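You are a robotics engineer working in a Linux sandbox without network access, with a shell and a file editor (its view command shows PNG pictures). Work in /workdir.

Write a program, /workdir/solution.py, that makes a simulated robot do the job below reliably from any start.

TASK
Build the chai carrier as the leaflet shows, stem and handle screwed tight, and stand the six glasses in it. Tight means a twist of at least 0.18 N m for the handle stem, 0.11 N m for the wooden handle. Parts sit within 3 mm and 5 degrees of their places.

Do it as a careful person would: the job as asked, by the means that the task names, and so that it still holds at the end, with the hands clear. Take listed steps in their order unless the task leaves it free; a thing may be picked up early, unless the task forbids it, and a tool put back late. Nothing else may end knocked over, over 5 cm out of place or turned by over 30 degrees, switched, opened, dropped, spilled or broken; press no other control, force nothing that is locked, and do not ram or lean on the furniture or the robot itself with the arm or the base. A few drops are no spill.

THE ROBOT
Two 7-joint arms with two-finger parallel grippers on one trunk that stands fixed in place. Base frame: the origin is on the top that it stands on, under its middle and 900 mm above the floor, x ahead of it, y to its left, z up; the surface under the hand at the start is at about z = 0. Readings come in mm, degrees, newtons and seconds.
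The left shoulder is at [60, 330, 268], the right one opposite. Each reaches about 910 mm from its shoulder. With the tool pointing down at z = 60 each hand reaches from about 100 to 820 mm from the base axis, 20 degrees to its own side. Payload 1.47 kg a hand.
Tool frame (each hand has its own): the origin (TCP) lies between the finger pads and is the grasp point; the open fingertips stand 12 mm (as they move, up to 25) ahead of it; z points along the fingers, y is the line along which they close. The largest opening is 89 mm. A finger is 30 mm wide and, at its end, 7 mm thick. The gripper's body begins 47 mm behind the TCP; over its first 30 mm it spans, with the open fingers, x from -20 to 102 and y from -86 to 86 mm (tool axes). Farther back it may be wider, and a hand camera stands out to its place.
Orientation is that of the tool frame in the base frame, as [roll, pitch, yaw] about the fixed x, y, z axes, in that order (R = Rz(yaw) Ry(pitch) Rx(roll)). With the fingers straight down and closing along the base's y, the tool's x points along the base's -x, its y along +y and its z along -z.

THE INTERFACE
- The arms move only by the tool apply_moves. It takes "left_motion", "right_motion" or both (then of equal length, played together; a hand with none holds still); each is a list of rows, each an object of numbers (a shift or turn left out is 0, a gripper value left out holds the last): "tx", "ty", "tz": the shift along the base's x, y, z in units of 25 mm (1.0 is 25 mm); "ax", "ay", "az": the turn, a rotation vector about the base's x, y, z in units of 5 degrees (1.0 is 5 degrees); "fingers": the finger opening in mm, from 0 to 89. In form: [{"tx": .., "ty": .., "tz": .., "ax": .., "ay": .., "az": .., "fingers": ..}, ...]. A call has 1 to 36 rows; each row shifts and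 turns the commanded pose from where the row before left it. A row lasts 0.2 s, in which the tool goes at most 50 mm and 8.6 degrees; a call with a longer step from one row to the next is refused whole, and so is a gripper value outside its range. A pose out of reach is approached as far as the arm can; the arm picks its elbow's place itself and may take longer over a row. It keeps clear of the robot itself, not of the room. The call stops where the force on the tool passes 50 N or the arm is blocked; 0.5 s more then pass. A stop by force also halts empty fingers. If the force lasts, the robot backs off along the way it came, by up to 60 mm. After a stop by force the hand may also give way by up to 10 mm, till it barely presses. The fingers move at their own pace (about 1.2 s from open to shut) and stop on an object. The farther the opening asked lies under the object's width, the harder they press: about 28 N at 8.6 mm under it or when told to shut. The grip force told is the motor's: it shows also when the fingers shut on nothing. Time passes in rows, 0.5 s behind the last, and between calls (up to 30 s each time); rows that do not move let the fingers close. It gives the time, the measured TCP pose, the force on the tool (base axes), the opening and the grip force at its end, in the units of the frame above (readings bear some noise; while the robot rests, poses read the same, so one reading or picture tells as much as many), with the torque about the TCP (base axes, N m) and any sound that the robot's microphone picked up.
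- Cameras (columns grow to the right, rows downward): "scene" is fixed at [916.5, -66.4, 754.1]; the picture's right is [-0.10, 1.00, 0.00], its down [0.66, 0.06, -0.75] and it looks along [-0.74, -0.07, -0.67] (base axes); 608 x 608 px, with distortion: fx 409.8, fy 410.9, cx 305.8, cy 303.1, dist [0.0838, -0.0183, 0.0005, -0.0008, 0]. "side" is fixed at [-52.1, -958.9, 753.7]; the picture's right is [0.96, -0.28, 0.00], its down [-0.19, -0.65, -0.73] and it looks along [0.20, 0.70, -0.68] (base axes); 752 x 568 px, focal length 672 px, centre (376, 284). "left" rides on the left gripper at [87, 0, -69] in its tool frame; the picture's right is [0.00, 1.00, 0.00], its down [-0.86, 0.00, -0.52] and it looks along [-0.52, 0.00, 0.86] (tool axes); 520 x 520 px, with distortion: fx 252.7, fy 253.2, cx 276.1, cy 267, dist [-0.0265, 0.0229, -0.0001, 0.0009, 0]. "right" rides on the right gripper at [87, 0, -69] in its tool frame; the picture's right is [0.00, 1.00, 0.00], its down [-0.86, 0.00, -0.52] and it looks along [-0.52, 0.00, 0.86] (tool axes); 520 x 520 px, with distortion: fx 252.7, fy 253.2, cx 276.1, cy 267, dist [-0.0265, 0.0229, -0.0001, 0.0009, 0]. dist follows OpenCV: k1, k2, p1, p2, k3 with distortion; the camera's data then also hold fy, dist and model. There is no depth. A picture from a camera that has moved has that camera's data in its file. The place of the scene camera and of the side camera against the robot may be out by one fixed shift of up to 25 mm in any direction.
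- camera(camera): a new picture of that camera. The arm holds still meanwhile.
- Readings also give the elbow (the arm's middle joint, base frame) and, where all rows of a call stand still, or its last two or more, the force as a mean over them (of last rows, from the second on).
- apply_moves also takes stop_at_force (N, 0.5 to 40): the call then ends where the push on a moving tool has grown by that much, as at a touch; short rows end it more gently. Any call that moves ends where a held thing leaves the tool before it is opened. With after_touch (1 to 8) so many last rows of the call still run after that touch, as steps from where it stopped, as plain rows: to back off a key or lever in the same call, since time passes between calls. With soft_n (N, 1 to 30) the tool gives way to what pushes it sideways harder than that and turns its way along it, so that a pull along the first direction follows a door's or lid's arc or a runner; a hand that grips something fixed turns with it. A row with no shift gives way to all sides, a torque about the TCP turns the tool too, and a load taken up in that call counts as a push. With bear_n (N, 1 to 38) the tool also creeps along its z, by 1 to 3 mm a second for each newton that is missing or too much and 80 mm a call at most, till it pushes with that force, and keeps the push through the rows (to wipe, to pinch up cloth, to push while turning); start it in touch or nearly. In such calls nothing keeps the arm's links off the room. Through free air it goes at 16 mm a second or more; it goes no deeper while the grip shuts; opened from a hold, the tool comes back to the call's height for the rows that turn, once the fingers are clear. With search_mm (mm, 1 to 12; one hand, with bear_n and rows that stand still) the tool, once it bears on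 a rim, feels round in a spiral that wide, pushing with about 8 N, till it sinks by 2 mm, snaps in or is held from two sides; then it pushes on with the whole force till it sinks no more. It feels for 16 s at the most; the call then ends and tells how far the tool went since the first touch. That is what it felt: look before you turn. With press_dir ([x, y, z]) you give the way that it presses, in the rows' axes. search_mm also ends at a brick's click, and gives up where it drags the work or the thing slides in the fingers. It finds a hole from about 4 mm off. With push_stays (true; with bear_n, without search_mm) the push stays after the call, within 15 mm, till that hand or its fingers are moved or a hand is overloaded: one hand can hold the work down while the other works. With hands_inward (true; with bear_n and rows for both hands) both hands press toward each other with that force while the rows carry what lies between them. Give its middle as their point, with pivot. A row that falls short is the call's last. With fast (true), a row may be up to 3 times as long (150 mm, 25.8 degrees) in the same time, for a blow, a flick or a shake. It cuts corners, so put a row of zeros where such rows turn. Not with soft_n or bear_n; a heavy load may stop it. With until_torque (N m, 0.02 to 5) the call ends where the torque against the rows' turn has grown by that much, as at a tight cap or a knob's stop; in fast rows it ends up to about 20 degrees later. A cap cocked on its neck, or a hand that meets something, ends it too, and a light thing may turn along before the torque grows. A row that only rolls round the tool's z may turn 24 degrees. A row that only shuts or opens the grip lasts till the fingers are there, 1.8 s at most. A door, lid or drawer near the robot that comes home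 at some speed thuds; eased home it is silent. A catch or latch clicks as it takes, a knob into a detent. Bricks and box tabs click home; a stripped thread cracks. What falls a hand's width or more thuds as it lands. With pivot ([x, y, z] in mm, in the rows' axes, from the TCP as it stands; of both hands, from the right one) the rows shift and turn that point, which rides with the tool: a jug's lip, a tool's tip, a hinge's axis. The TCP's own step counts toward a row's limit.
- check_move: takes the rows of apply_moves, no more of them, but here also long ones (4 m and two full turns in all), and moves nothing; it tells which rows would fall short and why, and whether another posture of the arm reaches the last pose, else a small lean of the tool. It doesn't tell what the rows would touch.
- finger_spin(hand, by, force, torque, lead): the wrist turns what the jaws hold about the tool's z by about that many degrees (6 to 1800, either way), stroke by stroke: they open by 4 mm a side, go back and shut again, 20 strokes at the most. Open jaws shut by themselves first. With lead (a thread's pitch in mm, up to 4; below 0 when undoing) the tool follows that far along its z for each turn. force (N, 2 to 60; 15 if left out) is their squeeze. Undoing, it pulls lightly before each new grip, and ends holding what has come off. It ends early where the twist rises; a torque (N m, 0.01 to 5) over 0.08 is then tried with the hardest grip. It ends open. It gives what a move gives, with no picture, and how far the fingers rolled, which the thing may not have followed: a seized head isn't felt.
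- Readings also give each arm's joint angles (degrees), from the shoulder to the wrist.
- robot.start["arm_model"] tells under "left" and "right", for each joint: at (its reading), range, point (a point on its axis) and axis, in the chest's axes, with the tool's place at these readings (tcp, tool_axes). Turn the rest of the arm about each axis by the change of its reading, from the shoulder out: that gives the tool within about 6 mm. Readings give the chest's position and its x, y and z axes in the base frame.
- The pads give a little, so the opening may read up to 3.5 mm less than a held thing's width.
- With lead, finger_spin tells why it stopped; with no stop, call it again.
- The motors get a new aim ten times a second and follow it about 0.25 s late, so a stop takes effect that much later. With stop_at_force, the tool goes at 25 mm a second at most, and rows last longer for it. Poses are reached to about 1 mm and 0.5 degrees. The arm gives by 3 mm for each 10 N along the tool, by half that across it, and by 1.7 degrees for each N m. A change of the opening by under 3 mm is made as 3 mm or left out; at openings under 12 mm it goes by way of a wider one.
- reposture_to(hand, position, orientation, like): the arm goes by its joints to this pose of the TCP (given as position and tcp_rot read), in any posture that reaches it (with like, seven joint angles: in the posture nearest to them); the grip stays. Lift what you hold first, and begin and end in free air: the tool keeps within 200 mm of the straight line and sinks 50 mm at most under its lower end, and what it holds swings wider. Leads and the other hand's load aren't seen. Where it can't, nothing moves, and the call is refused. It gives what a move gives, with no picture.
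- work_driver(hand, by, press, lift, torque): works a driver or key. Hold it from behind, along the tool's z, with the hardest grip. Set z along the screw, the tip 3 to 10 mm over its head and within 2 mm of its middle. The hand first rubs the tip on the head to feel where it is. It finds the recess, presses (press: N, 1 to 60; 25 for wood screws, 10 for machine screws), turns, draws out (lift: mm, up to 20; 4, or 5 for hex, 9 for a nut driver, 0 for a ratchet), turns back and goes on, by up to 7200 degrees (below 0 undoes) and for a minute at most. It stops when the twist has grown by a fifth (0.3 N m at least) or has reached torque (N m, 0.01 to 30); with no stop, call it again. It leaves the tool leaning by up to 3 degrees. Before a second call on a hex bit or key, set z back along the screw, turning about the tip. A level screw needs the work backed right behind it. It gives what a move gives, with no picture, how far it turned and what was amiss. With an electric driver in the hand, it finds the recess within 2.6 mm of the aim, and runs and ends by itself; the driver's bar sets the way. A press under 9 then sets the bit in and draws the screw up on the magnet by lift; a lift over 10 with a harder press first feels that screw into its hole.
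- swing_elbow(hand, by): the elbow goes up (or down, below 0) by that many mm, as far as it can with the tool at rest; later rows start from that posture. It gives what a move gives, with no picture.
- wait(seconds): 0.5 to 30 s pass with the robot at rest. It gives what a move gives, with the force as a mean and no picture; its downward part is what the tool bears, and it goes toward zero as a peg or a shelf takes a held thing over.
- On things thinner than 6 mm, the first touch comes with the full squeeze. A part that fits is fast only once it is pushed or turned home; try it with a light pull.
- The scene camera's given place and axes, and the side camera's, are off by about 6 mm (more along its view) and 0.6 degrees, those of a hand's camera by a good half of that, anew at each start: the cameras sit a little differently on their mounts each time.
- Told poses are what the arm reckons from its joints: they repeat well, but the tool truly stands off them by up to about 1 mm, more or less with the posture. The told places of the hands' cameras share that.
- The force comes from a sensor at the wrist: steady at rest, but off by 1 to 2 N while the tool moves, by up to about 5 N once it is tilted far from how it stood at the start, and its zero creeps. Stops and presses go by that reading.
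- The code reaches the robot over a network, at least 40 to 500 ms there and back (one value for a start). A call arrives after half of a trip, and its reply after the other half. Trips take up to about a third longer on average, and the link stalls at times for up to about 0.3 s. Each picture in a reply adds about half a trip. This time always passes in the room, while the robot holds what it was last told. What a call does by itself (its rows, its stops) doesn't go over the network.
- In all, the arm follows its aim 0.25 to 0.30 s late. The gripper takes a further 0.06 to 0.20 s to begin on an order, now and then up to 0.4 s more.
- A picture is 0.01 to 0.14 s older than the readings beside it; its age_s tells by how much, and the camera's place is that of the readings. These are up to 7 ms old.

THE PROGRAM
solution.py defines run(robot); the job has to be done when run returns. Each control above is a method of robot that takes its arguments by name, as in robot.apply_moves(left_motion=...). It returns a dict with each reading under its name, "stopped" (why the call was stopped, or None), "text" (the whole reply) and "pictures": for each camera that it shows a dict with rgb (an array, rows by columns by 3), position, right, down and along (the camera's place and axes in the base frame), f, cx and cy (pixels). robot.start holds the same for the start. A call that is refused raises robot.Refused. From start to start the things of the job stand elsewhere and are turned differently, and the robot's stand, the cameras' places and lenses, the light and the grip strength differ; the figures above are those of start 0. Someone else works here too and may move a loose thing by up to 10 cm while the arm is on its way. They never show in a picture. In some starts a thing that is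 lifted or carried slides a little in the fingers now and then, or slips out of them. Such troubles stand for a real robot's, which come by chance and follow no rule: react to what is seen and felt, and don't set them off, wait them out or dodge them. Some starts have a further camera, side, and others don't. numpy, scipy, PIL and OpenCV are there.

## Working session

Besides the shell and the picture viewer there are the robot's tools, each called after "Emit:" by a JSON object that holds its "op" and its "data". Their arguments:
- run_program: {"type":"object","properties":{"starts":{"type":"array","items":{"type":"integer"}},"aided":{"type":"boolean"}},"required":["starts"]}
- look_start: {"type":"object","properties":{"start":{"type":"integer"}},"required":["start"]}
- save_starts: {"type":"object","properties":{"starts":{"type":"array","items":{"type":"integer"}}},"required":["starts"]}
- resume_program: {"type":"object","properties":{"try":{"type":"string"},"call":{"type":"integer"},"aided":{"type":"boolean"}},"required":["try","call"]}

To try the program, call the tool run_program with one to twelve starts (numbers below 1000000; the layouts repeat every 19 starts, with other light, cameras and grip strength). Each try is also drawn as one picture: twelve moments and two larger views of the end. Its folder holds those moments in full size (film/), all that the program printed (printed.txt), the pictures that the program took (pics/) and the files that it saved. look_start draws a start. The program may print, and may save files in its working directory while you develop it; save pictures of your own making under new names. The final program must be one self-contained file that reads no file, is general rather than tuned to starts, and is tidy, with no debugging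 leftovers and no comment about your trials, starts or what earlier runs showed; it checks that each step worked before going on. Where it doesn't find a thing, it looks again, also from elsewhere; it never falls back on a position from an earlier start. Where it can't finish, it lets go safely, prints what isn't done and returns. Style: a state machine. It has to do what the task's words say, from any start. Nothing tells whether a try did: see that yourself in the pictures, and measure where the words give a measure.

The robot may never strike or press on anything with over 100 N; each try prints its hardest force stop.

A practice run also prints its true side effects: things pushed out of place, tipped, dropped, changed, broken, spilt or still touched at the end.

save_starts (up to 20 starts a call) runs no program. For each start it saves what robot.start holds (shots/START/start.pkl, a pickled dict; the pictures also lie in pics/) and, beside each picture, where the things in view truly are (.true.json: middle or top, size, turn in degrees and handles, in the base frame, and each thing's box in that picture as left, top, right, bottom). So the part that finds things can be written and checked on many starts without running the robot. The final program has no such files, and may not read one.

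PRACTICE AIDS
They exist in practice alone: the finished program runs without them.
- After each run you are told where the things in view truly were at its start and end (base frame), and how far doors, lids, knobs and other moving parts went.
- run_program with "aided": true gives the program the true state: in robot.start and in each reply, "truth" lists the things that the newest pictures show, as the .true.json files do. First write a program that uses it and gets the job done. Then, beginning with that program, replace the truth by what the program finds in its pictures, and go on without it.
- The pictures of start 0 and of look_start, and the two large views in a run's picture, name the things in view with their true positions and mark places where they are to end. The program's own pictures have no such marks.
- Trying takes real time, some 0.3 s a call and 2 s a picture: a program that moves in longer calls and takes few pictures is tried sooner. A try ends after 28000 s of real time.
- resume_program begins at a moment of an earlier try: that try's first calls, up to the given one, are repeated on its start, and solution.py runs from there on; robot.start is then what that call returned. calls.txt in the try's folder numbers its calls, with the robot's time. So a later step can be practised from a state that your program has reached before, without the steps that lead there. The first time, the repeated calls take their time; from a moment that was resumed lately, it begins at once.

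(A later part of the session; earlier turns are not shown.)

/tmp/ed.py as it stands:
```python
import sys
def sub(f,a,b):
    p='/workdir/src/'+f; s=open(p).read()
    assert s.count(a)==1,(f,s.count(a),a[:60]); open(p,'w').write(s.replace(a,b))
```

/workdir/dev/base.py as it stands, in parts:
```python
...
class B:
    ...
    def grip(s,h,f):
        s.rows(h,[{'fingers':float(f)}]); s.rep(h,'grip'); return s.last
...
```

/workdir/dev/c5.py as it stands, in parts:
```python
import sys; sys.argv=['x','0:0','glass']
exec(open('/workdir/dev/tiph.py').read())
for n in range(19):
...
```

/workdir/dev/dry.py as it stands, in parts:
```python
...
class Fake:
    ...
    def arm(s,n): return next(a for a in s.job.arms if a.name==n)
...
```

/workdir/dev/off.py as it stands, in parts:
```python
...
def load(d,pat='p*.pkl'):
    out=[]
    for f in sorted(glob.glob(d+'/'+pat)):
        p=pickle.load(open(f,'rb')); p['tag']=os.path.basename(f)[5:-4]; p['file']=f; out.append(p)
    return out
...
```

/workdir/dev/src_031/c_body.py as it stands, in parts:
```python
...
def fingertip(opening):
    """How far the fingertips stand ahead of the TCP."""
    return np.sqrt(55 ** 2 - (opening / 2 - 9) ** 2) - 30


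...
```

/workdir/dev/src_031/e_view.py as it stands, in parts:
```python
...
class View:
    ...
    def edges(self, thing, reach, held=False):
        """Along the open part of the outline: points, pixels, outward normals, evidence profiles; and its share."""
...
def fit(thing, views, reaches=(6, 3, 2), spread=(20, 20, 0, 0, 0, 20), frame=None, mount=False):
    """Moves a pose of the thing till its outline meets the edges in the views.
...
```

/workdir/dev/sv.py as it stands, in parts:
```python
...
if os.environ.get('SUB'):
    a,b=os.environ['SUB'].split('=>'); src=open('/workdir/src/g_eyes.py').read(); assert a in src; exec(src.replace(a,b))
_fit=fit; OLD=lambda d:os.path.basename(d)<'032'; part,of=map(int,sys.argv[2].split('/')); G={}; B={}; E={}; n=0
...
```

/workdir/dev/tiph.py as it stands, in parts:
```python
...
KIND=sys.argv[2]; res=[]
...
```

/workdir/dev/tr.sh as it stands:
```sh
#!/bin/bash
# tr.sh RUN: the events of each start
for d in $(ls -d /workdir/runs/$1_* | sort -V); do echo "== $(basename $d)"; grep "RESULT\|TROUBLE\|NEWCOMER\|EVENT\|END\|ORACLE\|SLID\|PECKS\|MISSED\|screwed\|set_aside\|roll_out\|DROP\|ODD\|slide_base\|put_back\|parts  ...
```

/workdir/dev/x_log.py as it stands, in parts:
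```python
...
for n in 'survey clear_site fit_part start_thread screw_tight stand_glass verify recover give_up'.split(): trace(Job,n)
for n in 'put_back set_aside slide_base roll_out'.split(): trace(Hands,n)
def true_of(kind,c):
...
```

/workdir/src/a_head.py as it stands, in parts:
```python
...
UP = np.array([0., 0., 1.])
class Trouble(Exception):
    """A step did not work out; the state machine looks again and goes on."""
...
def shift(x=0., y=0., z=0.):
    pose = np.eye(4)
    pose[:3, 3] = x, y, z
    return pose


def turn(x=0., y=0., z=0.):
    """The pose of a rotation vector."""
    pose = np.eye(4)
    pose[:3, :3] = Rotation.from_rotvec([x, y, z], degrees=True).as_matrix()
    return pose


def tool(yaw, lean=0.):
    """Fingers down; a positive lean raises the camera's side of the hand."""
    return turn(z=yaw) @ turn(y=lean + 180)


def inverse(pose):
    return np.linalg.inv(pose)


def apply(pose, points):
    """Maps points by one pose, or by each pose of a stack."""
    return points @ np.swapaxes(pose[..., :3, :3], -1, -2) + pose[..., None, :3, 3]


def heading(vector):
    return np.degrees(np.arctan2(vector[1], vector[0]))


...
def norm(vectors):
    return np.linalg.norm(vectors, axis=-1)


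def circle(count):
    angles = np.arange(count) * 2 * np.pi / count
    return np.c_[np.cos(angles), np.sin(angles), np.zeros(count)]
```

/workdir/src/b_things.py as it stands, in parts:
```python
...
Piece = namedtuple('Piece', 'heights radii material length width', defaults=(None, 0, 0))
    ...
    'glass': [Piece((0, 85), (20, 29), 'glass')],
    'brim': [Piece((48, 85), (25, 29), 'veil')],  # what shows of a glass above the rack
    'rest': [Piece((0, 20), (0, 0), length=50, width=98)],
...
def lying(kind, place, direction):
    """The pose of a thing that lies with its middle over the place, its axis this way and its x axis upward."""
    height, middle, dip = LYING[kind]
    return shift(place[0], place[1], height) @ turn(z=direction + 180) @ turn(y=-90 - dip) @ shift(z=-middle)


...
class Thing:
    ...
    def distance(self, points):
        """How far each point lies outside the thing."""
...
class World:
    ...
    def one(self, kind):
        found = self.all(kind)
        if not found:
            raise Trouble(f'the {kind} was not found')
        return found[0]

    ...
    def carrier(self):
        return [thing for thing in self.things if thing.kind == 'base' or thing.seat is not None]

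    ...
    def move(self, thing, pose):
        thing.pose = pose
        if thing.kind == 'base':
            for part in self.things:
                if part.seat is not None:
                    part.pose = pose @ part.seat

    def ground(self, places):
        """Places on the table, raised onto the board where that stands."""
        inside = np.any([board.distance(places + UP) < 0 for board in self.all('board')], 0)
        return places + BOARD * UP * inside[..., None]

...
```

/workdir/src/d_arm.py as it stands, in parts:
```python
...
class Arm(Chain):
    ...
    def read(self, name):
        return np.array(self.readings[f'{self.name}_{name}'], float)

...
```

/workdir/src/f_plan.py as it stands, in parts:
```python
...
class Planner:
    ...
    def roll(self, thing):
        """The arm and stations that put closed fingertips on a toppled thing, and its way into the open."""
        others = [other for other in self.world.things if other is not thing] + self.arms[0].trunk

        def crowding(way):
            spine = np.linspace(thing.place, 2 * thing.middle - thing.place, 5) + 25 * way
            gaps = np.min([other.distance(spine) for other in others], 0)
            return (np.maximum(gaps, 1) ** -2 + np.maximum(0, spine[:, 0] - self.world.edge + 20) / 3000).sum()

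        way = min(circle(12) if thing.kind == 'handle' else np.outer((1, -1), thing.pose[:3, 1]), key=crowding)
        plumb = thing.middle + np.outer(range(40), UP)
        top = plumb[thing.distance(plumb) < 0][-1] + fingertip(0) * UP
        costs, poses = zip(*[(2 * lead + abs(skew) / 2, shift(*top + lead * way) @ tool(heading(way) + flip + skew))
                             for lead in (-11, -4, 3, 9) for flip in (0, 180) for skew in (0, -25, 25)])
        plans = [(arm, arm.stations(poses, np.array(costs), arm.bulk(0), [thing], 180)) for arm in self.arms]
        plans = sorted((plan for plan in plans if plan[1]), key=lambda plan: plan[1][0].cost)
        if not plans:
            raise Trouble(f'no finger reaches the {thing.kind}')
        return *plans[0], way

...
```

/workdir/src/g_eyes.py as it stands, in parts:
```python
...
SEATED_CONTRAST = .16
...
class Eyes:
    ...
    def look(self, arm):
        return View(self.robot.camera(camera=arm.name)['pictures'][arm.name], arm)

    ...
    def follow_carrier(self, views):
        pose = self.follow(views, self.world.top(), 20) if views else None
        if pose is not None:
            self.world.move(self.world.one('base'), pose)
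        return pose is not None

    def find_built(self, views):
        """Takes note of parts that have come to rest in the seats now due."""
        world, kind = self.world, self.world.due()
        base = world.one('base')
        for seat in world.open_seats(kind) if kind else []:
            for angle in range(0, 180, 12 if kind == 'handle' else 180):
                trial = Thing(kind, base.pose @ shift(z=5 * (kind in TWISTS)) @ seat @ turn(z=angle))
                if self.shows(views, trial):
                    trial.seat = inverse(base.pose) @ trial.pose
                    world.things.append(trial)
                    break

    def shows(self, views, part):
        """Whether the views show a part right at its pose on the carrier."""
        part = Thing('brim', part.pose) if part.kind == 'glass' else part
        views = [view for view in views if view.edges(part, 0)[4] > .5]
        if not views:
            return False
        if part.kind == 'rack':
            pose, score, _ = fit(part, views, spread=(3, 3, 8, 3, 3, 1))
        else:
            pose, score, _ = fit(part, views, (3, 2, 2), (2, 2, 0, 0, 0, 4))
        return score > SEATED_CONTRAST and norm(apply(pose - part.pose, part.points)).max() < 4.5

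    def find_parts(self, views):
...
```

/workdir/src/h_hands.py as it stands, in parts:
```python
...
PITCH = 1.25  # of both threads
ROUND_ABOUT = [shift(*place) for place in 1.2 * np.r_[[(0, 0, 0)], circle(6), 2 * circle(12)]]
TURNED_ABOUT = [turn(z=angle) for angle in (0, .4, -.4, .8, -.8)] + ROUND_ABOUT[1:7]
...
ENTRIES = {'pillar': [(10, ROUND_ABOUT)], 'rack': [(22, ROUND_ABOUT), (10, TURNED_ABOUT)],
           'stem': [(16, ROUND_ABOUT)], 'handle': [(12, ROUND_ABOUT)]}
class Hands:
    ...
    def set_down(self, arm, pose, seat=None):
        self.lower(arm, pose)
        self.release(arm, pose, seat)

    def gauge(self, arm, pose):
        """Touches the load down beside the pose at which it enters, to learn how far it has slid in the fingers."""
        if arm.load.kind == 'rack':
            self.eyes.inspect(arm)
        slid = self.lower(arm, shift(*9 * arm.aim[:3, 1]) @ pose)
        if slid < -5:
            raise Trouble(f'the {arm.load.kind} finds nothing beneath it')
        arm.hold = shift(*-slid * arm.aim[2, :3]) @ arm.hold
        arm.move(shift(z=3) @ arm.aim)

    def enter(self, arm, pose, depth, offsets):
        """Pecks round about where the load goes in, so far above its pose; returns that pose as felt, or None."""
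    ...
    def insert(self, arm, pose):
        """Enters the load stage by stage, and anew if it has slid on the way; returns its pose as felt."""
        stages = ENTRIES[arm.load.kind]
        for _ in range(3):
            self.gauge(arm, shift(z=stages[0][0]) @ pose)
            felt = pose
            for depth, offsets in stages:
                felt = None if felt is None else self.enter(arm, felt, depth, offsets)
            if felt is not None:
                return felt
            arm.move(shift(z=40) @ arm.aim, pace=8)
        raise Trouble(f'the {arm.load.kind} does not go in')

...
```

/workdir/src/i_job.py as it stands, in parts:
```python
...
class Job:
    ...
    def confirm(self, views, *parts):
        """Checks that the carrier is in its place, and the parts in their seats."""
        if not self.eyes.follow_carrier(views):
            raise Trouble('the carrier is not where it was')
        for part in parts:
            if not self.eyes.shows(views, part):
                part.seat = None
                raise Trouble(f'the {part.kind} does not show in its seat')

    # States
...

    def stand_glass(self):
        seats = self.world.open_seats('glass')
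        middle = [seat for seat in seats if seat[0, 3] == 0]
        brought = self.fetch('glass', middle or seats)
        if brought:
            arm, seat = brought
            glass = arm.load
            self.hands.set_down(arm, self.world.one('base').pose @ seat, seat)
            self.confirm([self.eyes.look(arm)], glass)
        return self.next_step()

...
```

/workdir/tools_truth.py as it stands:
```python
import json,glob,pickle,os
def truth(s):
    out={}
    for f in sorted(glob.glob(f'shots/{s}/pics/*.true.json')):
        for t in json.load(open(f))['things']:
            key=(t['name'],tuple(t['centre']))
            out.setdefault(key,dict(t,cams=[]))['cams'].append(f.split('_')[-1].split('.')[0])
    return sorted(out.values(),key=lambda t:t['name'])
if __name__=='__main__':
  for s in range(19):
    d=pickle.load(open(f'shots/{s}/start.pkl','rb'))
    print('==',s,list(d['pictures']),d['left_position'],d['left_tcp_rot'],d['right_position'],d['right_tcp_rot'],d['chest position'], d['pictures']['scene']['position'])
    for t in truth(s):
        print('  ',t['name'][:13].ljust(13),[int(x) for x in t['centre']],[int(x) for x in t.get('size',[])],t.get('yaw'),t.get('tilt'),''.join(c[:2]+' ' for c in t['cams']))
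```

```bash
cd /workdir && awk '$1>355 && $1<500' runs/035_start191/log.txt | cut -c1-170 | grep -v "picture\|parts"; awk '$1>378 && $1<389' runs/035_start191/moves.txt | cut -c1-190; echo; awk '$1>455 && $1<472' runs/035_start199/log.txt | cut -c1-170;  awk '$1>466 && $1<474' runs/035_start199/moves.txt | cut -c1-190; awk '$1>500 && $1<512' runs/035_start199/log.txt | cut -c1-700
```

```text
 355.1   follow rack[ 221. -337.   23.] moved [1. 0.] true-est [-0.3  1.1  0. ] yaw -91.0 est 88.5 tilt 0 score 0.75 seen 0.95
 362.7   grasped w 43.6 hold [72.8  0.  39.9] F [ 0.  -0.6  0.2] q [ 32.8 -22.5   6.8 176.1 -19.3  41.  146.5]
 379.8   inspect [72.8  0.  39.9] w 43.6 true-est(tool) [-0.1  0.9 -1. ] tilt 0 est tilt 0.3 
 387.4   lowered -5.2 SLID [-0.1  0.2] F [-0.2 -0.9  0.7]
 387.4 TROUBLE in insert : the rack finds nothing beneath it
 387.4 recover
 387.4 put_back right
 401.4   lowered -2.2  [ 0.3 -0.5] F [ 0.1 -0.6 -1.5]
 408.8 survey
 429.8   follow base[218. -35.  39.] moved [-1.1  0.7] true-est [ 0.6  0.5 -0. ] yaw -176.0 est 4.1 tilt 0 score 0.58 seen 1.00
 454.5   follow base[216. -35.  39.] moved [ 0.6 -0.4] true-est [ 0.1  0.9 -0. ] yaw -176.0 est 4.0 tilt 0 score 0.60 seen 1.00
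 454.5 fit_part
 464.1   follow base[217. -35.  39.] moved [-0.1 -0.3] true-est [ 0.2  1.2 -0. ] yaw -176.0 est 4.0 tilt 0 score 0.74 seen 1.00
 464.1 grasp rack[ 237. -341.   23.] plan(91,right,g42)
 469.2   follow rack[ 237. -341.   23.] moved [ 0.6 -0. ] true-est [-0.2  1.5  0. ] yaw 88.0 est 88.2 tilt 0 score 0.63 seen 0.89
 476.9   grasped w 42.5 hold [-76.    0.   27.6] F [ 0.6 -1.  -0.1] q [ 57.9 -33.3 -42.5 177.4 -47.8  43.8 -27.4]
 486.4   inspect [-76.    0.   27.6] w 42.5 true-est(tool) [-0.7 -0.2 -1. ] tilt 0 est tilt 0.2 
 493.9   lowered -0.9  [-0.2  0.2] F [ 0.5 -0.6 -1.8]
 378.1 reposture_to right 0 {} [ 308.  -123.4  348.8] w 43.6 F [-0.2 -0.7 -1.3] T [0.13, -0.1, -0.01] q [  40.3  -30.1   -0.3  125.    -0.3   85.  -145.7]  
 379.8 reposture_to right 0 {} [299.5 -29.3 170.1] w 43.6 F [-0.5 -0.6 -0.8] T [0.1, -0.15, -0.04] q [  43.9   -0.6    0.4  126.5   13.4   70.  -145.9]  
 382.5 apply_moves right 3 {} [298.9 -20.9 138.7] w 43.6 F [ 0.1 -0.6 -1.4] T [0.11, -0.06, -0.04] q [  44.1    3.2    1.1  127.6   14.5   65.2 -146.7]  
 385.0 apply_moves right 8 {'stop_at_force': 3} [298.3 -20.6  98.2] w 43.6 F [ 0.1 -0.9 -1.3] T [0.16, -0.07, -0.05] q [  43.9    7.5    1.7  129.9   15.4   58.8 -148.1]  
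 387.4 apply_moves right 7 {'stop_at_force': 3} [298.8 -20.5  85.4] w 43.1 F [-0.2 -0.9  0.7] T [0.12, 0.08, -0.06] q [  43.8    9.2    1.9  130.2   15.7   57.  -148.8]  

 466.1   picture 33 grasp
 466.1   follow glass[306. -87.  42.] moved [-1.3 -0.6] true-est [ 1.5 -0.8  0.5] yaw -178.0 est -11.7 tilt 0 score 0.40 seen 1.00
 471.3 TROUBLE in grasp : the hand is stopped on its way down to the glass
 471.3 recover
 466.1 reposture_to left 0 {} [305.2 -85.6 234.8] w 68.9 F [0.1 0.2 0. ] T [-0.03, 0.05, 0.0] q [ 51.3   2.1   8.2 113.4  -0.2  64.3  -5.5]  
 469.3 apply_moves left 5 {} [304.6 -87.4 119.2] w 68.9 F [0.  0.4 0. ] T [-0.07, 0.03, -0.01] q [ 50.8  10.8   9.1 122.9  -2.4  46.3 -10.1]  
 471.3 apply_moves left 9 {'stop_at_force': 7} [305.5 -88.2 103. ] w 69.3 F [0.6 0.  1.5] T [-0.1, 0.08, 0.02] q [ 50.6  12.7   9.2 123.5  -2.8  43.8  -9.9] stopped in row 6 (left hand): the
```

```bash
cd /workdir && awk '$1>905 && $1<921' runs/035_start202/log.txt | cut -c1-170; awk '$1>915 && $1<921' runs/035_start202/moves.txt | cut -c1-170; grep "parts" runs/035_start202/log.txt | tail -1 | grep -o "glass\[[^]]*\].\?" | tr '\n' ' '; echo;  awk '$1>440 && $1<457' runs/035_start205/log.txt | cut -c1-170; awk '$1>452 && $1<457' runs/035_start205/moves.txt | cut -c1-170; grep "parts" runs/035_start205/log.txt | sed -n 2p | grep -o "glass\[[^]]*\].\?" | tr '\n' ' '; echo; awk '$1>70 && $1<88' runs/035_start208/log.txt | cut -c1-170;  awk '$1>84 && $1<88' runs/035_start208/moves.txt | cut -c1-170; grep "parts" runs/035_start208/log.txt | sed -n 2p | grep -o "glass\[[^]]*\].\?" | tr '\n' ' '
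```

```text
 906.8   picture 48 confirm
 906.8   follow deck[ 273. -204.   31.] moved [-0.1 -0. ]  score 0.61 seen 0.98
 906.8   shows glass[ 229. -203.   59.] True score 0.53 [ 1.3 -0.7  0. ] true-est [0.9 0.3 0.5] yaw -115.0 est -165.9 tilt 0
 906.8 stand_glass
 906.8 grasp glass[356.  32.  42.] plan(16,right,g0)
 912.1   picture 49 grasp
 912.1   follow glass[356.  32.  42.] moved [ 0.2 -0.7] true-est [-0.9  1.4  0.5] yaw -130.0 est -2.9 tilt 0 score 0.36 seen 1.00
 920.0 TROUBLE in grasp : the fingers have no proper grip on the glass
 920.0 recover
 915.9 apply_moves right 6 {} [356.8  32.  119.1] w 69.1 F [ 0.6 -0.2  0. ] T [0.04, 0.06, 0.02] q [ 47.7   8.    3.  126.5  -0.6  45.4  24.2]  
 918.5 apply_moves right 9 {'stop_at_force': 7} [355.9  31.9  76.8] w 69.1 F [ 0.7 -0.3  0. ] T [0.05, 0.08, 0.02] q [ 47.6  12.9   3.1 128.4  -1.2  38.7  24.6]  
 920.0 apply_moves right 1 {} [356.1  32.1  77.1] w 48.0 F [ 0.7 -0.2 -0.1] T [0.04, 0.08, 0.02] q [ 47.6  12.9   3.1 128.3  -1.2  38.7  24.6]  
glass[ 317. -204.   58.]* glass[ 229. -203.   59.]* glass[314. 268.  42.]  glass[141.  62.  42.]  glass[225. 102.  42.]  glass[417. -19.  42.] 
 449.9   picture 35 grasp
 449.9   follow glass[262.  97.  42.] moved [-0.4 -0. ] true-est [-0.3 -0.3  0.5] yaw 105.0 est -2.1 tilt 0 score 0.43 seen 1.00
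 455.7 TROUBLE in grasp : the fingers have no proper grip on the glass
 455.7 recover
 454.4 apply_moves left 9 {'stop_at_force': 7} [261.2  97.3  77.2] w 68.8 F [ 0.1 -0.6  0.7] T [0.09, 0.01, 0.0] q [ 44.3 -14.8   5.2 160.8   2.5  34.   15.1]  
 455.7 apply_moves left 1 {} [261.2  97.2  77.1] w 48.0 F [-0.1 -0.6  0.7] T [0.09, -0.02, 0.0] q [ 44.4 -14.8   5.2 160.8   2.5  34.   15.1]  
glass[ 302. -112.   58.]* glass[271. 359.  42.]  glass[206. 119.  42.]  glass[ 76. 141.  42.]  glass[315. 234.  42.]  glass[375.  82.  42.] 
  81.1   picture 12 grasp
  81.1   follow glass[366. 123.  42.] moved [-0.8  0.1] true-est [ 0.6 -0.8  0.5] yaw 179.0 est -26.1 tilt 0 score 0.41 seen 1.00
  87.5 TROUBLE in grasp : the fingers have no proper grip on the glass
  87.5 recover
  86.3 apply_moves left 9 {'stop_at_force': 7} [366.  122.6  77.5] w 68.8 F [-0.2  0.8  0.1] T [-0.11, -0.03, 0.0] q [ 31.7  -3.2   2.5 148.9   0.   34.2 -22.1]  
  87.5 apply_moves left 1 {} [365.6 122.6  76.6] w 48.1 F [-0.4  0.7  0. ] T [-0.09, -0.06, 0.01] q [ 31.7  -3.    2.5 148.9   0.   34.  -21.6]  
glass[246. 286.  42.]  glass[235. 110.  42.]  glass[331.  57.  42.]  glass[369. 222.  42.]  glass[121. 217.  42.]  glass[115.  51.  42.] 
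```

```bash
cd /workdir && grep "parts" runs/035_start199/log.txt | grep -o "glass\[[^]]*\].\?" | tr '\n' ' '; echo; awk '$1>600 && $1<642' runs/035_start208/log.txt | cut -c1-170; awk '$1>606 && $1<632' runs/035_start208/moves.txt | cut -c1-150 | sed 's/apply_moves//; s/ q \[.*\]//' ; echo; awk '$1>712 && $1<802' runs/035_start208/moves.txt | sed 's/apply_moves//; s/ q \[.*\]//' | cut -c1-130
```

```text
glass[131. 161.  42.]  glass[406. 235.  42.]  glass[254.  72.  42.]  glass[389.  22.  42.]  glass[107.   0.  42.]  glass[306. -87.  42.] glass[254.  71.  42.]  glass[406. 234.  42.]  glass[389.  22.  42.]  glass[131. 161.  42.]  glass[107.   0.  42.]  glass[ 249. -123.   42.] 
 616.3   PECKS None
 622.7   lowered -0.6  [ 0.4 -0.8] F [-0.1 -1.  -0.4]
 628.8 TROUBLE in enter : the arm fell short
 628.8 recover
 628.8 put_back right
 634.0   picture 54 carry
 640.3   lowered 2.8 SLID [-0.3  0.1] F [ 0.  -0.7 -0.1]
 606.5  right 1 {} [ 257.5 -118.1  149.7] w 24.3 F [-0.1 -0.6 -1.3] T [0.09, 0.02, -0.02]  
 608.2  right 5 {} [ 258.  -115.8  149.5] w 24.3 F [-1.  -1.1  7.1] T [0.04, 0.09, -0.02]  
 609.0  right 1 {} [ 256.8 -117.2  149.8] w 24.3 F [ 0.2 -0.7 -1.2] T [0.1, 0.04, -0.02]  
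 610.6  right 5 {} [ 256.6 -116.4  149.9] w 24.3 F [-1.  -1.6  7.6] T [0.01, 0.15, -0.02]  
 611.4  right 1 {} [ 255.6 -117.9  150. ] w 24.3 F [ 0.1 -0.6 -1.2] T [0.09, 0.03, -0.01]  
 613.0  right 5 {} [ 256.3 -117.   150. ] w 24.3 F [-1.4 -1.8  9.4] T [0.05, 0.11, -0.02]  
 613.9  right 1 {} [ 254.6 -118.8  150.2] w 24.3 F [ 0.2 -0.6 -1.3] T [0.1, 0.05, -0.02]  
 615.5  right 5 {} [ 255.9 -118.6  149.8] w 24.3 F [-1.9 -1.7  9.7] T [0.01, 0.14, -0.02]  
 616.3  right 1 {} [ 255.5 -119.5  149.9] w 24.3 F [ 0.2 -0.2  0.1] T [0.12, 0.02, -0.02]  
 618.0  right 5 {} [ 254.6 -119.8  190.7] w 24.3 F [ 0.  -0.8 -1.2] T [0.11, 0.02, -0.03]  
 619.0  right 2 {} [ 263.1 -126.5  189.4] w 24.3 F [ 0.  -0.2 -1.3] T [0.03, 0.02, -0.02]  
 621.0  right 7 {'stop_at_force': 3} [ 263.2 -126.   155.8] w 24.3 F [ 0.2 -0.4 -1.5] T [0.07, 0.03, -0.02] q [ 44.7 -31.4   0.5 158.2   0.
 622.7  right 7 {'stop_at_force': 3} [ 263.5 -126.1  149.1] w 24.3 F [-0.1 -1.  -0.4] T [0.06, 0.0, -0.01] q [ 44.6 -30.6   0.6 158.8   0.1
 623.5  right 1 {} [ 263.1 -126.3  152.8] w 24.3 F [ 0.3 -0.4 -1.3] T [0.07, 0.06, -0.02]  
 626.3  right 11 {} [ 257.8 -118.1  151.9] w 24.3 F [-0.9 -3.  10.2] T [0.02, 0.15, -0.02]  
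 627.1  right 1 {} [ 257.3 -119.   152. ] w 24.3 F [0.8 0.2 0.7] T [0.17, 0.01, -0.02]  
 628.8  right 5 {} [ 257.  -119.2  152.1] w 24.3 F [-1.2 -2.  12.5] T [0.0, 0.12, -0.02]  
 630.4  right 5 {} [ 256.2 -119.9  194.3] w 24.3 F [ 0.  -0.6 -1.2] T [0.09, 0.02, -0.01]  

 712.8  right 5 {} [ 256.9 -118.9  147.8] w 24.9 F [-0.7  0.7  2.5] T [0.24, 0.15, 0.0]  
 713.6  right 1 {} [ 257.  -120.3  151.1] w 24.9 F [ 0.1 -0.7 -1.4] T [0.11, 0.02, -0.01]  
 715.2  right 5 {} [ 258.9 -118.8  149.3] w 24.9 F [-1.9 -2.4  6.1] T [0.02, 0.18, 0.0]  
 716.1  right 1 {} [ 257.9 -120.2  150.7] w 24.9 F [ 0.1 -0.8 -1.4] T [0.11, 0.02, -0.01]  
 717.7  right 5 {} [ 259.7 -117.8  149. ] w 24.9 F [-1.7 -1.9  6.4] T [-0.01, 0.2, 0.0]  
 718.5  right 1 {} [ 258.5 -119.   150.4] w 24.9 F [ 0.3 -0.6 -1.2] T [0.09, 0.06, -0.01]  
 720.1  right 5 {} [ 258.1 -116.7  146.7] w 24.9 F [-0.7  1.  -0.6] T [0.13, 0.15, 0.0]  
 721.8  right 13 {'stop_at_force': 4} [ 257.5 -117.3  142.9] w 24.9 F [-0.5  0.2 -1.5] T [0.16, 0.08, -0.02] stopped in row 6 (rig
 722.7  right 1 {} [ 258.3 -117.   141.7] w 24.9 F [-1.9  1.5 -0.7] T [0.25, 0.16, -0.01]  
 725.1  right 9 {'until_torque': 0.13104000000000002} [ 257.3 -117.8  140. ] w 24.9 F [-2.8 -1.5 -0.9] T [0.07, 0.24, 0.0]  
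 730.0  right 19 {} [ 259.  -117.7  141.2] w 41.6 F [ 0.1 -0.4  0. ] T [0.06, 0.02, -0.01]  
 731.4  right 1 {} [ 258.9 -118.1  141.1] w 24.3 F [-0.1 -2.1  0. ] T [0.05, -0.02, 0.01]  
 735.0  right 15 {'until_torque': 0.13104000000000002} [ 258.1 -115.5  139.6] w 24.3 F [-1.7  3.2  0.2] T [0.09, 0.07, 0.0]  
 740.3  right 19 {} [ 258.2 -117.7  139.2] w 41.6 F [ 0.  -0.8  0.1] T [0.12, 0.01, -0.01]  
 742.0  right 1 {} [ 258.2 -117.3  139.2] w 24.3 F [-0.6  1.3  0. ] T [0.11, 0.0, -0.02]  
 745.6  right 15 {'until_torque': 0.13104000000000002} [ 258.  -117.3  138.1] w 24.3 F [-1.9  0.5  2. ] T [0.1, 0.04, 0.02]  
 750.5  right 19 {} [ 258.8 -117.6  137.7] w 41.6 F [-0.1 -0.7 -0.3] T [0.11, 0.0, -0.02]  
 751.9  right 1 {} [ 258.6 -117.4  137.7] w 24.9 F [-0.8  0.5 -0.3] T [0.14, 0.01, -0.01]  
 755.6  right 15 {'until_torque': 0.13104000000000002} [ 257.9 -117.1  136.6] w 24.9 F [-1.8  1.4  1.9] T [0.01, 0.2, 0.01]  
 760.5  right 19 {} [ 258.4 -117.6  135.6] w 41.6 F [ 0.3 -0.8 -0.1] T [0.12, 0.05, 0.0]  
 761.9  right 1 {} [ 258.1 -117.3  135.6] w 24.3 F [-1.5  0.9  0.1] T [0.12, 0.03, 0.01]  
 770.5  right 36 {'until_torque': 0.13104000000000002} [ 258.1 -117.5  134.7] w 24.3 F [ 1.1  0.6 -3. ] T [0.1, 0.0, -0.03]  
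 775.6  right 16 {} [ 257.5 -118.   136.6] w 42.4 F [ 0.2 -0.5  0. ] T [0.09, 0.03, 0.0]  
 777.0  right 1 {} [ 257.5 -117.9  136.6] w 24.3 F [-0.1 -0.4  0.4] T [0.09, 0.01, 0.02]  
 785.8  right 36 {'until_torque': 0.13104000000000002} [ 258.  -118.1  135.5] w 24.3 F [ 1.6  1.2 -2.9] T [0.11, 0.01, -0.03]  
 790.2  right 16 {} [ 258.7 -117.6  137.3] w 41.6 F [ 0.3 -0.6 -0.2] T [0.1, 0.05, 0.0]  
 792.5  right 1 {} [ 258.  -117.9  137.2] w 24.3 F [-0.7 -1.3  2.6] T [0.06, 0.07, 0.0]  
 796.0  right 36 {'until_torque': 0.13104000000000002} [ 257.9 -117.9  136.7] w 24.3 F [-0.3  0.5  0.7] T [0.09, 0.07, -0.15] stop
 797.2  right 3 {} [ 257.9 -117.8  136.7] w 24.3 F [ 0.7 -0.8  0.1] T [0.11, 0.07, 0.2]  
 798.4  right 3 {} [ 257.9 -117.8  136.7] w 24.3 F [ 0.4 -0.3  0.1] T [0.04, 0.02, 0.25]  
 799.6  right 3 {} [ 257.9 -117.8  136.7] w 24.3 F [ 0.1 -0.3  0.2] T [0.07, 0.02, 0.27]  
 801.6  right 4 {} [ 257.7 -117.9  161.2] w 41.6 F [ 0.3 -0.6 -0.2] T [0.09, 0.06, 0.0]  
```

```bash
cd /workdir && awk '$1>776 && $1<812' runs/035_start199/moves.txt | sed 's/apply_moves//; s/ q \[.*\]//' | cut -c1-130; for d in runs/035_start*; do echo $d $(grep "'stop_at_force': 4" $d/moves.txt | sed 's/.*: 4} \[\([^]]*\)\].*F \(\[[^]]*\]\) T.*\] \(sto\)\?.*/\1 \2 \3;/' | awk '{$1="";$2=""; print}' | tr '\n' ' '); done | cut -c1-200
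```

```text
 776.3  right 5 {} [ 295.6 -247.4  181.4] w 23.9 F [-0.4 -3.   5.8] T [-0.07, 0.05, 0.0]  
 777.2  right 1 {} [ 294.6 -247.   183.6] w 23.9 F [ 0.2 -0.2 -0.4] T [0.04, 0.04, 0.0]  
 779.1  right 5 {} [ 295.  -248.5  180.5] w 23.9 F [ 1.  -2.6  3.7] T [-0.08, -0.06, 0.01]  
 780.0  right 1 {} [ 294.2 -248.5  183.9] w 23.9 F [ 0.3 -0.3 -0.2] T [0.05, 0.05, 0.0]  
 781.8  right 5 {} [ 293.8 -249.5  178.9] w 23.9 F [-0.3 -0.3  0. ] T [0.0, 0.07, -0.01]  
 783.2  right 9 {'stop_at_force': 4} [ 293.7 -249.6  178.4] w 23.9 F [-0.2 -0.2 -0.7] T [0.02, 0.06, -0.01] stopped in row 3 (righ
 784.1  right 1 {} [ 293.9 -249.8  178. ] w 23.9 F [-1.2 -0.7  1.8] T [0.0, 0.02, -0.01]  
 787.5  right 9 {'until_torque': 0.10008} [ 295.6 -248.9  176.8] w 23.9 F [4.  0.7 0.7] T [0.06, -0.08, 0.02]  
 791.6  right 15 {} [ 294.  -249.7  176.4] w 44.1 F [-0.7 -0.2  0.6] T [0.03, -0.1, 0.01]  
 793.2  right 1 {} [ 294.3 -250.1  176.2] w 23.9 F [ 2.6 -2.1  0.3] T [0.0, 0.05, 0.0]  
 795.8  right 9 {'until_torque': 0.10008} [ 295.  -249.7  175.6] w 23.9 F [ 4.6 -2.3  0. ] T [0.06, 0.12, 0.02]  
 800.4  right 15 {} [ 293.9 -249.6  175.2] w 44.1 F [ 0.2 -0.2  0.1] T [0.03, 0.05, 0.01]  
 802.1  right 1 {} [ 294.5 -249.9  175.4] w 23.9 F [ 2.1 -2.7 -0.2] T [0.0, 0.01, 0.01]  
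 804.8  right 9 {'until_torque': 0.10008} [ 294.6 -249.8  174.6] w 23.9 F [ 3.7 -1.1  0.1] T [0.01, 0.01, 0.02]  
 809.1  right 15 {} [ 293.9 -249.7  174.7] w 44.1 F [ 0.1 -0.4  0.2] T [0.05, 0.04, 0.0]  
 810.8  right 1 {} [ 294.  -250.2  174.7] w 23.9 F [ 1.5 -2.5 -0.1] T [0.04, -0.01, 0.0]  
runs/035_start191 138. [ 0.1 -0.6 -0.5] sto; 178.1 [-0.1 0.1 -0.1] sto;
runs/035_start192 138.2 [-0.6 -0.3 0.4] sto; 175.9 [-0.4 0.1 0.1] sto;
runs/035_start193 138.6 [-1.3 -0.6 -0.6] sto;
runs/035_start195 138.2 [-2.8 -0.3 0.4] sto; 175.3 [-0.2 -0.1 0.6] sto;
runs/035_start199 141.6 [-1.4 1.8 -0.9] sto; 178.4 [-0.2 -0.2 -0.7] sto;
runs/035_start200 138.5 [-3.5 1.9 -1.1] sto; 175.2 [-1.9 0.6 0.9] sto;
runs/035_start202 139. [-0.6 0.9 -2.9] sto; 175.9 [ 0.5 -0.1 0.8] sto;
runs/035_start203 138.6 [-0.4 0.1 0.4] sto; 176.1 [0.1 0.1 0.4] sto;
runs/035_start204 139.1 [ 0.7 0.6 -3.2] sto; 175.9 [-2.1 -0.2 1.1] sto;
runs/035_start205 138.4 [-0.3 -0.4 -0.2] sto; 174.7 [-0.1 -0.1 -0.3] sto;
runs/035_start207 137.8 [0.7 1. 0.3] sto; 176.3 [-0.4 0.7 0.4] sto;
runs/035_start208 142.9 [-0.5 0.2 -1.5] sto; 73. [ 0.2 -0.7 0.6] sto;
```

```bash
cd /workdir && export OMP_NUM_THREADS=1 OPENBLAS_NUM_THREADS=1 && cp -r src dev/src_035 && python - <<'E'
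exec(open('/tmp/ed.py').read())
sub('b_things.py',"""    'brim': [Piece((48, 85), (25, 29), 'veil')],  # what shows of a glass above the rack""","""    'brim': [Piece((84, 85), (29, 29), 'veil')],  # what shows best of a glass in the rack""")
sub('h_hands.py',"ROUND_ABOUT = [shift(*place) for place in 1.2 * np.r_[[(0, 0, 0)], circle(6), 2 * circle(12)]]",
 "ROUND_ABOUT = [shift(*1.2 * ring * way) for ring in range(5) for way in circle(6 * ring or 1)]")
sub('h_hands.py','''        """Enters the load stage by stage, and anew if it has slid on the way; returns its pose as felt."""
        stages = ENTRIES[arm.load.kind]
        for _ in range(3):
''','''        """Enters the load stage by stage, and anew with a wider search if that fails; returns its pose as felt."""
        stages = ENTRIES[arm.load.kind]
        for pecks in 19, 37, 61:
''')
sub('h_hands.py',"self.enter(arm, felt, depth, offsets)","self.enter(arm, felt, depth, offsets[:pecks])")
sub('h_hands.py','''    def gauge(self, arm, pose):''','''    def retake(self, arm, thing, pose):
        """Takes a thing that was just set down at a pose again, in the same grip, and lifts it a little."""
        down = pose @ inverse(arm.hold)
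        arm.move(shift(z=42) @ down)
        arm.move(down, pace=5, stop_at_force=7)
        arm.move(arm.grip.width - 10)
        arm.load = thing
        arm.move(shift(z=8) @ down, pace=4)

    def gauge(self, arm, pose):''')
sub('g_eyes.py','''                if self.shows(views, trial):''','''                if self.offset(views, trial) is not None:''')
sub('g_eyes.py','''    def shows(self, views, part):
        """Whether the views show a part right at its pose on the carrier."""
        part = Thing('brim', part.pose) if part.kind == 'glass' else part
        views = [view for view in views if view.edges(part, 0)[4] > .5]
        if not views:
            return False
        if part.kind == 'rack':
            pose, score, _ = fit(part, views, spread=(3, 3, 8, 3, 3, 1))
        else:
            pose, score, _ = fit(part, views, (3, 2, 2), (2, 2, 0, 0, 0, 4))
        return score > SEATED_CONTRAST and norm(apply(pose - part.pose, part.points)).max() < 4.5
''','''    def offset(self, views, part):
        """How far a part shows off its pose on the carrier, or None if the views don't show it there."""
        part = Thing('brim', part.pose) if part.kind == 'glass' else part
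        views = [view for view in views if view.edges(part, 0)[4] > .5]
        if not views:
            return None
        if part.kind == 'rack':
            pose, score, _ = fit(part, views, spread=(3, 3, 8, 3, 3, 1))
        else:
            pose, score, _ = fit(part, views, (3, 2, 2), (2, 2, 0, 0, 0, 4 * (part.kind == 'handle')))
        offsets = apply(pose - part.pose, part.points)
        return offsets.mean(0) if score > SEATED_CONTRAST and norm(offsets).max() < 4.5 else None
''')
sub('i_job.py','''        """Checks that the carrier is in its place, and the parts in their seats."""
        if not self.eyes.follow_carrier(views):
            raise Trouble('the carrier is not where it was')
        for part in parts:
            if not self.eyes.shows(views, part):
                part.seat = None
                raise Trouble(f'the {part.kind} does not show in its seat')
''','''        """Checks that the carrier is in its place and the parts in their seats; returns how far off each one is."""
        if not self.eyes.follow_carrier(views):
            raise Trouble('the carrier is not where it was')
        offsets = [self.eyes.offset(views, part) for part in parts]
        for part, offset in zip(parts, offsets):
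            if offset is None:
                part.seat = None
                raise Trouble(f'the {part.kind} does not show in its seat')
        return offsets
''')
sub('i_job.py','''    def stand_glass(self):
        seats''','''    def stand_glass(self):
        """Stands a glass in the rack, and sets it down anew while it shows off the middle of its hole."""
        seats''')
sub('i_job.py','''            glass = arm.load
            self.hands.set_down(arm, self.world.one('base').pose @ seat, seat)
            self.confirm([self.eyes.look(arm)], glass)
''','''            glass, pose = arm.load, self.world.one('base').pose @ seat
            for last in False, False, True:
                self.hands.set_down(arm, pose, seat)
                offset, = self.confirm([self.eyes.look(arm)], glass)
                if last or norm(offset) < 1.5:
                    break
                self.hands.retake(arm, glass, pose)
                pose = shift(*-offset) @ pose
''')
sub('f_plan.py','''        top = plumb[thing.distance(plumb) < 0][-1] + fingertip(0) * UP
        costs, poses = zip(*[(2 * lead + abs(skew) / 2, shift(*top + lead * way) @ tool(heading(way) + flip + skew))
                             for lead in (-11, -4, 3, 9) for flip in (0, 180) for skew in (0, -25, 25)])
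''','''        top = plumb[thing.distance(plumb) < 0][-1]
        costs, poses = zip(*[(2 * lead + abs(skew) / 2 + lean,
                              shift(*top + lead * way) @ slant(way, lean) @ tool(heading(way) + flip + skew)
                              @ shift(z=-fingertip(0)))
                             for lead in (-11, -4, 3, 9) for flip in (0, 180) for skew in (0, -25, 25)
                             for lean in (0, 20, 35)])
''')
E
sed -n 1,60p dev/tiph.py
```

```text
# toppled handle / stray things next to the nearly finished carrier: full dry recovery.  tiph.py A:B kind
__name__='x'
exec(open('/workdir/dev/dry.py').read())
KIND=sys.argv[2]; res=[]
def scene(n,upto):
    r=Fake(n); j=r.job=Job(r); w=j.world; fill(w,truth(n)); pose,_=j.planner.site(); b=w.one('base'); b.pose=pose
    for k in upto:
        for t,p in zip(w.loose(k),SEATS[k]): t.seat=shift(*p); t.pose=pose@t.seat; t.tight=True
    for a in j.arms: a.readings.update(r.reply(a,a.PARK,60)); a.aim=a.pose
    E=j.eyes; E.look=lambda a:0; E.follow=lambda v,t,*a,**k:t.pose; E.follow_carrier=E.shows=lambda *a,**k:True; E.newcomers=E.inspect=lambda *a,**k:False
    H=j.hands; g0=H.grasp; H.gauge=lambda a,pose:H.lower(a,shift(z=6)@shift(*9*a.aim[:3,1])@pose); ev=[]
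    def grasp(t,plan):
        r.width[plan.arm.name]=min(plan.grip.width,plan.grip.opening); ev.append('%s%s%.0f/%.0f'%('UsD'[int(t.pose[2,2]<.5)+int(t.pose[2,2]<-.5)],plan.arm.name[0],np.degrees(np.arccos(-plan.grip.pose[2,2])),plan.cost)); g0(t,plan)
    H.grasp=grasp; r0=H.roll_out
    def roll(t): ev.append('roll'); r0(t)
    H.roll_out=roll
    def screw(a): a.load.tight=True
    H.screw=screw
    return j,w,ev
for n in range(*map(int,sys.argv[1].split(':'))):
    rng=np.random.default_rng(n); out=[]
    for trial in range(int(os.environ.get('N',4))):
        j,w,ev=scene(n,{'handle':('pillar','rack','stem','glass'),'glass':('pillar','rack','stem','glass'),'pillar':()}[KIND]); t=w.all(KIND)[-1]; c=t.place.copy(); trunk=j.arms[0].trunk; t.seat=None
        if KIND=='pillar':
            for u,p in zip(w.loose('pillar')[:3],SEATS['pillar']): u.seat=shift(*p); u.pose=w.one('base').pose@u.seat
        for _ in range(500):
            a=rng.uniform(0,360)
            if KIND=='handle':
                p=w.ground(np.r_[c[:2]+rng.normal(size=2)*40,0][None])[0]
                t.pose=shift(z=p[2])@(lying('handle',p,a) if trial%2 else shift(p[0],p[1],32)@turn(z=a)@turn(y=180))
            else: t.pose=lying(KIND,(w.edge+rng.uniform(0,70),rng.uniform(-300,350) if KIND=='glass' else c[1]+rng.normal()*80),a)
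            P=apply(t.pose,t.points)
            if min(o.distance(P).min() for o in w.things+trunk if o is not t)>-.5: break
        at=t.middle.round(); state=j.next_step(); ok='many'
        try:
            for k in range(8):
                if t.seat is not None: ok='ok'; break
                state=state()
        except Trouble as e:
            import traceback; ok=str(e)+'@'+'.'.join(f.name for f in traceback.extract_tb(e.__traceback__)[-3:])
        res.append(ok); out.append(f"{at if ok!='ok' else ''}{' '.join(ev)}{'' if ok=='ok' else ' !'+ok}")
    print(n,' | '.join(out),flush=True)
print({k:res.count(k) for k in set(res)})
```

```bash
cd /workdir && export OMP_NUM_THREADS=1 OPENBLAS_NUM_THREADS=1 && python - <<'E'
exec(open('/tmp/ed.py').read())
sub('f_plan.py','''        costs, poses = zip(*[(2 * lead + abs(skew) / 2 + lean,
                              shift(*top + lead * way) @ slant(way, lean) @ tool(heading(way) + flip + skew)
                              @ shift(z=-fingertip(0)))
                             for lead in (-11, -4, 3, 9) for flip in (0, 180) for skew in (0, -25, 25)
                             for lean in (0, 20, 35)])
''','''        hands = [(lean + abs(skew) / 2, turn(*lean * np.cross(UP, way)) @ tool(heading(way) + flip + skew))
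                 for lean in (0, 20, 35) for flip in (0, 180) for skew in (0, -25, 25)]
        costs, poses = zip(*[(cost + 2 * lead, shift(*top + lead * way) @ hand @ shift(z=-fingertip(0)))
                             for lead in (-11, -4, 3, 9) for cost, hand in hands])
''')
E
sed -i 's/E.follow_carrier=E.shows=lambda \*a,\*\*k:True/E.follow_carrier=lambda *a,**k:True; E.offset=lambda *a:np.zeros(3)/' dev/tiph.py; grep -n "shows" dev/*.py | cut -c1-220
```

```text
dev/dry.py:59:    E=j.eyes; E.look=lambda a:setattr(r,'t',r.t+1); E.follow=lambda v,t,*a,**k:t.pose; E.follow_carrier=E.shows=lambda *a,**k:True; E.newcomers=E.inspect=lambda *a,**k:False
dev/x_log.py:37:trace(Eyes,'shows',lambda s,r,views,thing: (r or len(views)==1 or thing.seat is not None) and log('  shows',desc(thing),r,'score %.2f'%LAST[0].score,(LAST[0].pose-thing.pose)[:3,3],cmp(thing)),False)
dev/x_oracle.py:13:_shows=Eyes.shows
dev/x_oracle.py:15:    r=_shows(s,views,thing)
dev/x_oracle.py:18:        if good!=r: log('  ORACLE shows',good); r=good
dev/x_oracle.py:20:Eyes.shows=_os
```

```bash
cd /workdir && export OMP_NUM_THREADS=1 OPENBLAS_NUM_THREADS=1 && sed -i 's/E.follow_carrier=E.shows=lambda \*a,\*\*k:True/E.follow_carrier=lambda *a,**k:True; E.offset=lambda *a:np.zeros(3)/' dev/dry.py && sed -i "s/trace(Eyes,'shows',lambda s,r,views,thing: (r or len/trace(Eyes,'offset',lambda s,r,views,thing: (r is not None or len/; s/log('  shows',desc(thing),r,'score/log('  shows',desc(thing),r is not None,'score/" dev/x_log.py && sed -i "s/for n in 'put_back set_aside slide_base roll_out'/for n in 'put_back set_aside slide_base roll_out retake'/" dev/x_log.py && sed -i 's/DROP/DROP\\|retake/' dev/tr.sh && python - <<'E'
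s=open('/workdir/dev/tiph.py').read()
s=s.replace("            if KIND=='handle':\n                p=","            if KIND=='handle' and os.environ.get('FAR'):\n                p=w.ground(np.r_[rng.uniform(20,470),rng.uniform(-620,450),0][None])[0] if trial%4<2 else trunk[trial%2+1].place+rng.uniform(75,130)*circle(12)[rng.integers(-3,4)]\n                t.pose=shift(z=p[2])@(lying('handle',p,a) if rng.random()<.7 else shift(p[0],p[1],32)@turn(z=a)@turn(y=180))\n            elif KIND=='handle':\n                p=")
open('/workdir/dev/tiph.py','w').write(s)
E
(FAR=1 timeout 560 python dev/tiph.py 0:9 handle > /tmp/a.txt 2>&1 & FAR=1 timeout 560 python dev/tiph.py 9:19 handle > /tmp/b.txt 2>&1; wait); cut -c1-330 /tmp/a.txt /tmp/b.txt
```

```text
0 Dr120/147 sr30/30 Ul0/24 | sr60/51 Ur0/29 | [108. 426.  11.]roll roll roll !no finger reaches the handle@roll.roll_out.roll | [  64. -433.   11.]roll roll !no finger reaches the handle@roll.roll_out.roll
1 Dr120/264 sl30/41 Ul0/28 | sl120/110 sl30/40 Ur0/33 | roll roll sl60/128 sl30/35 Ul0/24 | [ 125. -218.   16.]roll roll roll roll roll !the arm fell short@roll_out.rise.move
2 sl120/217 sl30/34 Ur0/24 | sr30/31 Ul0/25 | [ 66. 439.  11.]roll roll roll !no finger reaches the handle@roll.roll_out.roll | [ 151. -385.   11.]roll roll roll !no finger reaches the handle@roll.roll_out.roll
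3 [121. 234.  11.]roll roll roll !no finger reaches the handle@roll.roll_out.roll | sr120/149 sl30/52 Ur0/32 | roll roll Dl150/357 sl60/97 sl30/52 Ul0/22 | [ 117. -241.   11.]roll roll !no finger reaches the handle@roll.roll_out.roll
4 sl30/38 Ur0/25 | sl120/121 sl30/43 Ul0/23 | [146. 283.  11.]roll roll !no finger reaches the handle@roll.roll_out.roll | [  60. -212.   16.]roll roll Dl120/125 !the left hand cannot get there@grasp.approach.hover
5 [ 186. -185.   11.]roll !the arm fell short@roll_out.rise.move | sr90/130 sr30/30 Ul0/24 | Dl150/150 sl30/40 Ur0/26 | [  65. -232.   11.]roll roll !no finger reaches the handle@roll.roll_out.roll
6 roll sl60/41 Ur0/28 | Dr120/119 sl30/36 Ur0/24 | Dl150/137 sl30/42 Ur0/28 | roll roll roll roll sr60/176 sl30/34 Ur0/24
7 sl30/45 Ur0/24 | roll Dr120/157 sl30/37 Ur0/25 | [108. 424.  11.]roll roll !no finger reaches the handle@roll.roll_out.roll | [ 146. -387.   11.]roll roll !no finger reaches the handle@roll.roll_out.roll
8 [ 464. -279.   16.]roll roll roll roll roll roll roll roll !many | roll roll sr90/88 sr30/29 Ul0/24 | [114. 416.  11.]roll roll !no finger reaches the handle@roll.roll_out.roll | [ 100. -403.   11.]roll !no finger reaches the handle@roll.roll_out.roll
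{'many': 1, 'the left hand cannot get there@grasp.approach.hover': 1, 'the arm fell short@roll_out.rise.move': 2, 'ok': 20, 'no finger reaches the handle@roll.roll_out.roll': 12}
9 Dl120/100 sr30/32 Ur0/24 | Dl120/162 sl30/29 Ur0/23 | [103. 415.  11.]roll roll !no finger reaches the handle@roll.roll_out.roll | sr120/256 sl30/33 Ur0/23
10 Dr120/104 sl30/36 Ul0/24 | sl90/98 sr30/31 Ur0/24 | roll Dl150/226 sr60/36 Ur0/29 | sr60/75 Ur0/25
11 sr30/32 Ul0/24 | sl30/46 Ur0/24 | [172. 325.  11.]roll roll roll !no finger reaches the handle@roll.roll_out.roll | sr120/115 sr30/31 Ul0/24
12 sl90/115 sr30/32 Ul0/24 | [ 131. -178.   11.]roll !no finger reaches the handle@roll.roll_out.roll | sl120/207 sr30/32 Ul0/24 | [ 124. -440.   16.]roll roll roll roll roll roll roll !no finger reaches the handle@roll.roll_out.roll
13 sl90/73 sl30/37 Ur0/25 | sl90/111 sl30/36 Ur0/25 | roll roll Dl120/122 sr30/43 Ur0/25 | [ 112. -240.   16.]roll roll roll roll roll !no finger reaches the handle@roll.roll_out.roll
14 [182. 132.  16.]roll !the arm fell short@roll_out.rise.move | Dl120/117 sl30/37 Ul0/24 | [ 67. 435.  11.]roll roll !no finger reaches the handle@roll.roll_out.roll | roll roll roll sr120/118 sl30/35 Ul0/24
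15 sl60/46 Ur0/27 | Dr150/197 sl30/43 Ul0/22 | roll Dl150/175 sl30/39 Ul0/23 | [  60. -213.   16.]roll roll Dl120/144 !the left hand cannot get there@grasp.approach.hover
16 roll sr30/42 Ur0/25 | sr120/164 sl30/36 Ul0/24 | roll roll Dl150/217 sl30/42 Ur0/27 | [  64. -240.   11.]roll roll !no finger reaches the handle@roll.roll_out.roll
17 sl60/101 sl30/29 Ul0/23 | sr120/109 sl30/35 Ul0/23 | sl120/173 sl30/34 Ul0/23 | [  56. -437.   11.]roll roll !no finger reaches the handle@roll.roll_out.roll
18 sl60/47 Ul0/25 | sl90/71 sr30/30 Ul0/25 | sl120/160 sl30/35 Ur0/25 | [ 155. -275.   16.]roll roll roll roll !no finger reaches the handle@roll.roll_out.roll
{'no finger reaches the handle@roll.roll_out.roll': 9, 'ok': 29, 'the left hand cannot get there@grasp.approach.hover': 1, 'the arm fell short@roll_out.rise.move': 1}
```

```bash
cd /workdir && export OMP_NUM_THREADS=1 OPENBLAS_NUM_THREADS=1 && sed -i "s/def roll(t): ev.append('roll'); r0(t)/def roll(t): ev.append('roll%s'%(t.middle[:2].round() if os.environ.get('V') else '')); r0(t)/" dev/tiph.py && (V=1 FAR=1 timeout 560 python dev/tiph.py 4:6 handle > /tmp/a.txt 2>&1 & V=1 FAR=1 timeout 560 python dev/tiph.py 7:9 handle > /tmp/b.txt 2>&1; wait); cat /tmp/a.txt /tmp/b.txt | tr '|' '\n' | grep '!' | cut -c1-260
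```

```text
 [146. 283.  11.]roll[146. 283.] roll[129. 293.] !no finger reaches the handle@roll.roll_out.roll 
 [  60. -212.   16.]roll[  60. -212.] roll[  43. -202.] Dl120/125 !the left hand cannot get there@grasp.approach.hover
5 [ 186. -185.   11.]roll[ 186. -185.] !the arm fell short@roll_out.rise.move 
 [  65. -232.   11.]roll[  65. -232.] roll[  65. -252.] !no finger reaches the handle@roll.roll_out.roll
 [108. 424.  11.]roll[108. 424.] roll[ 98. 407.] !no finger reaches the handle@roll.roll_out.roll 
 [ 146. -387.   11.]roll[ 146. -387.] roll[ 127. -387.] !no finger reaches the handle@roll.roll_out.roll
8 [ 464. -279.   16.]roll[ 464. -279.] roll[ 416. -279.] roll[ 440. -237.] roll[ 416. -279.] roll[ 440. -237.] roll[ 416. -279.] roll[ 440. -237.] roll[ 416. -279.] !many 
 [114. 416.  11.]roll[114. 416.] roll[104. 399.] !no finger reaches the handle@roll.roll_out.roll 
 [ 100. -403.   11.]roll[ 100. -403.] !no finger reaches the handle@roll.roll_out.roll
```

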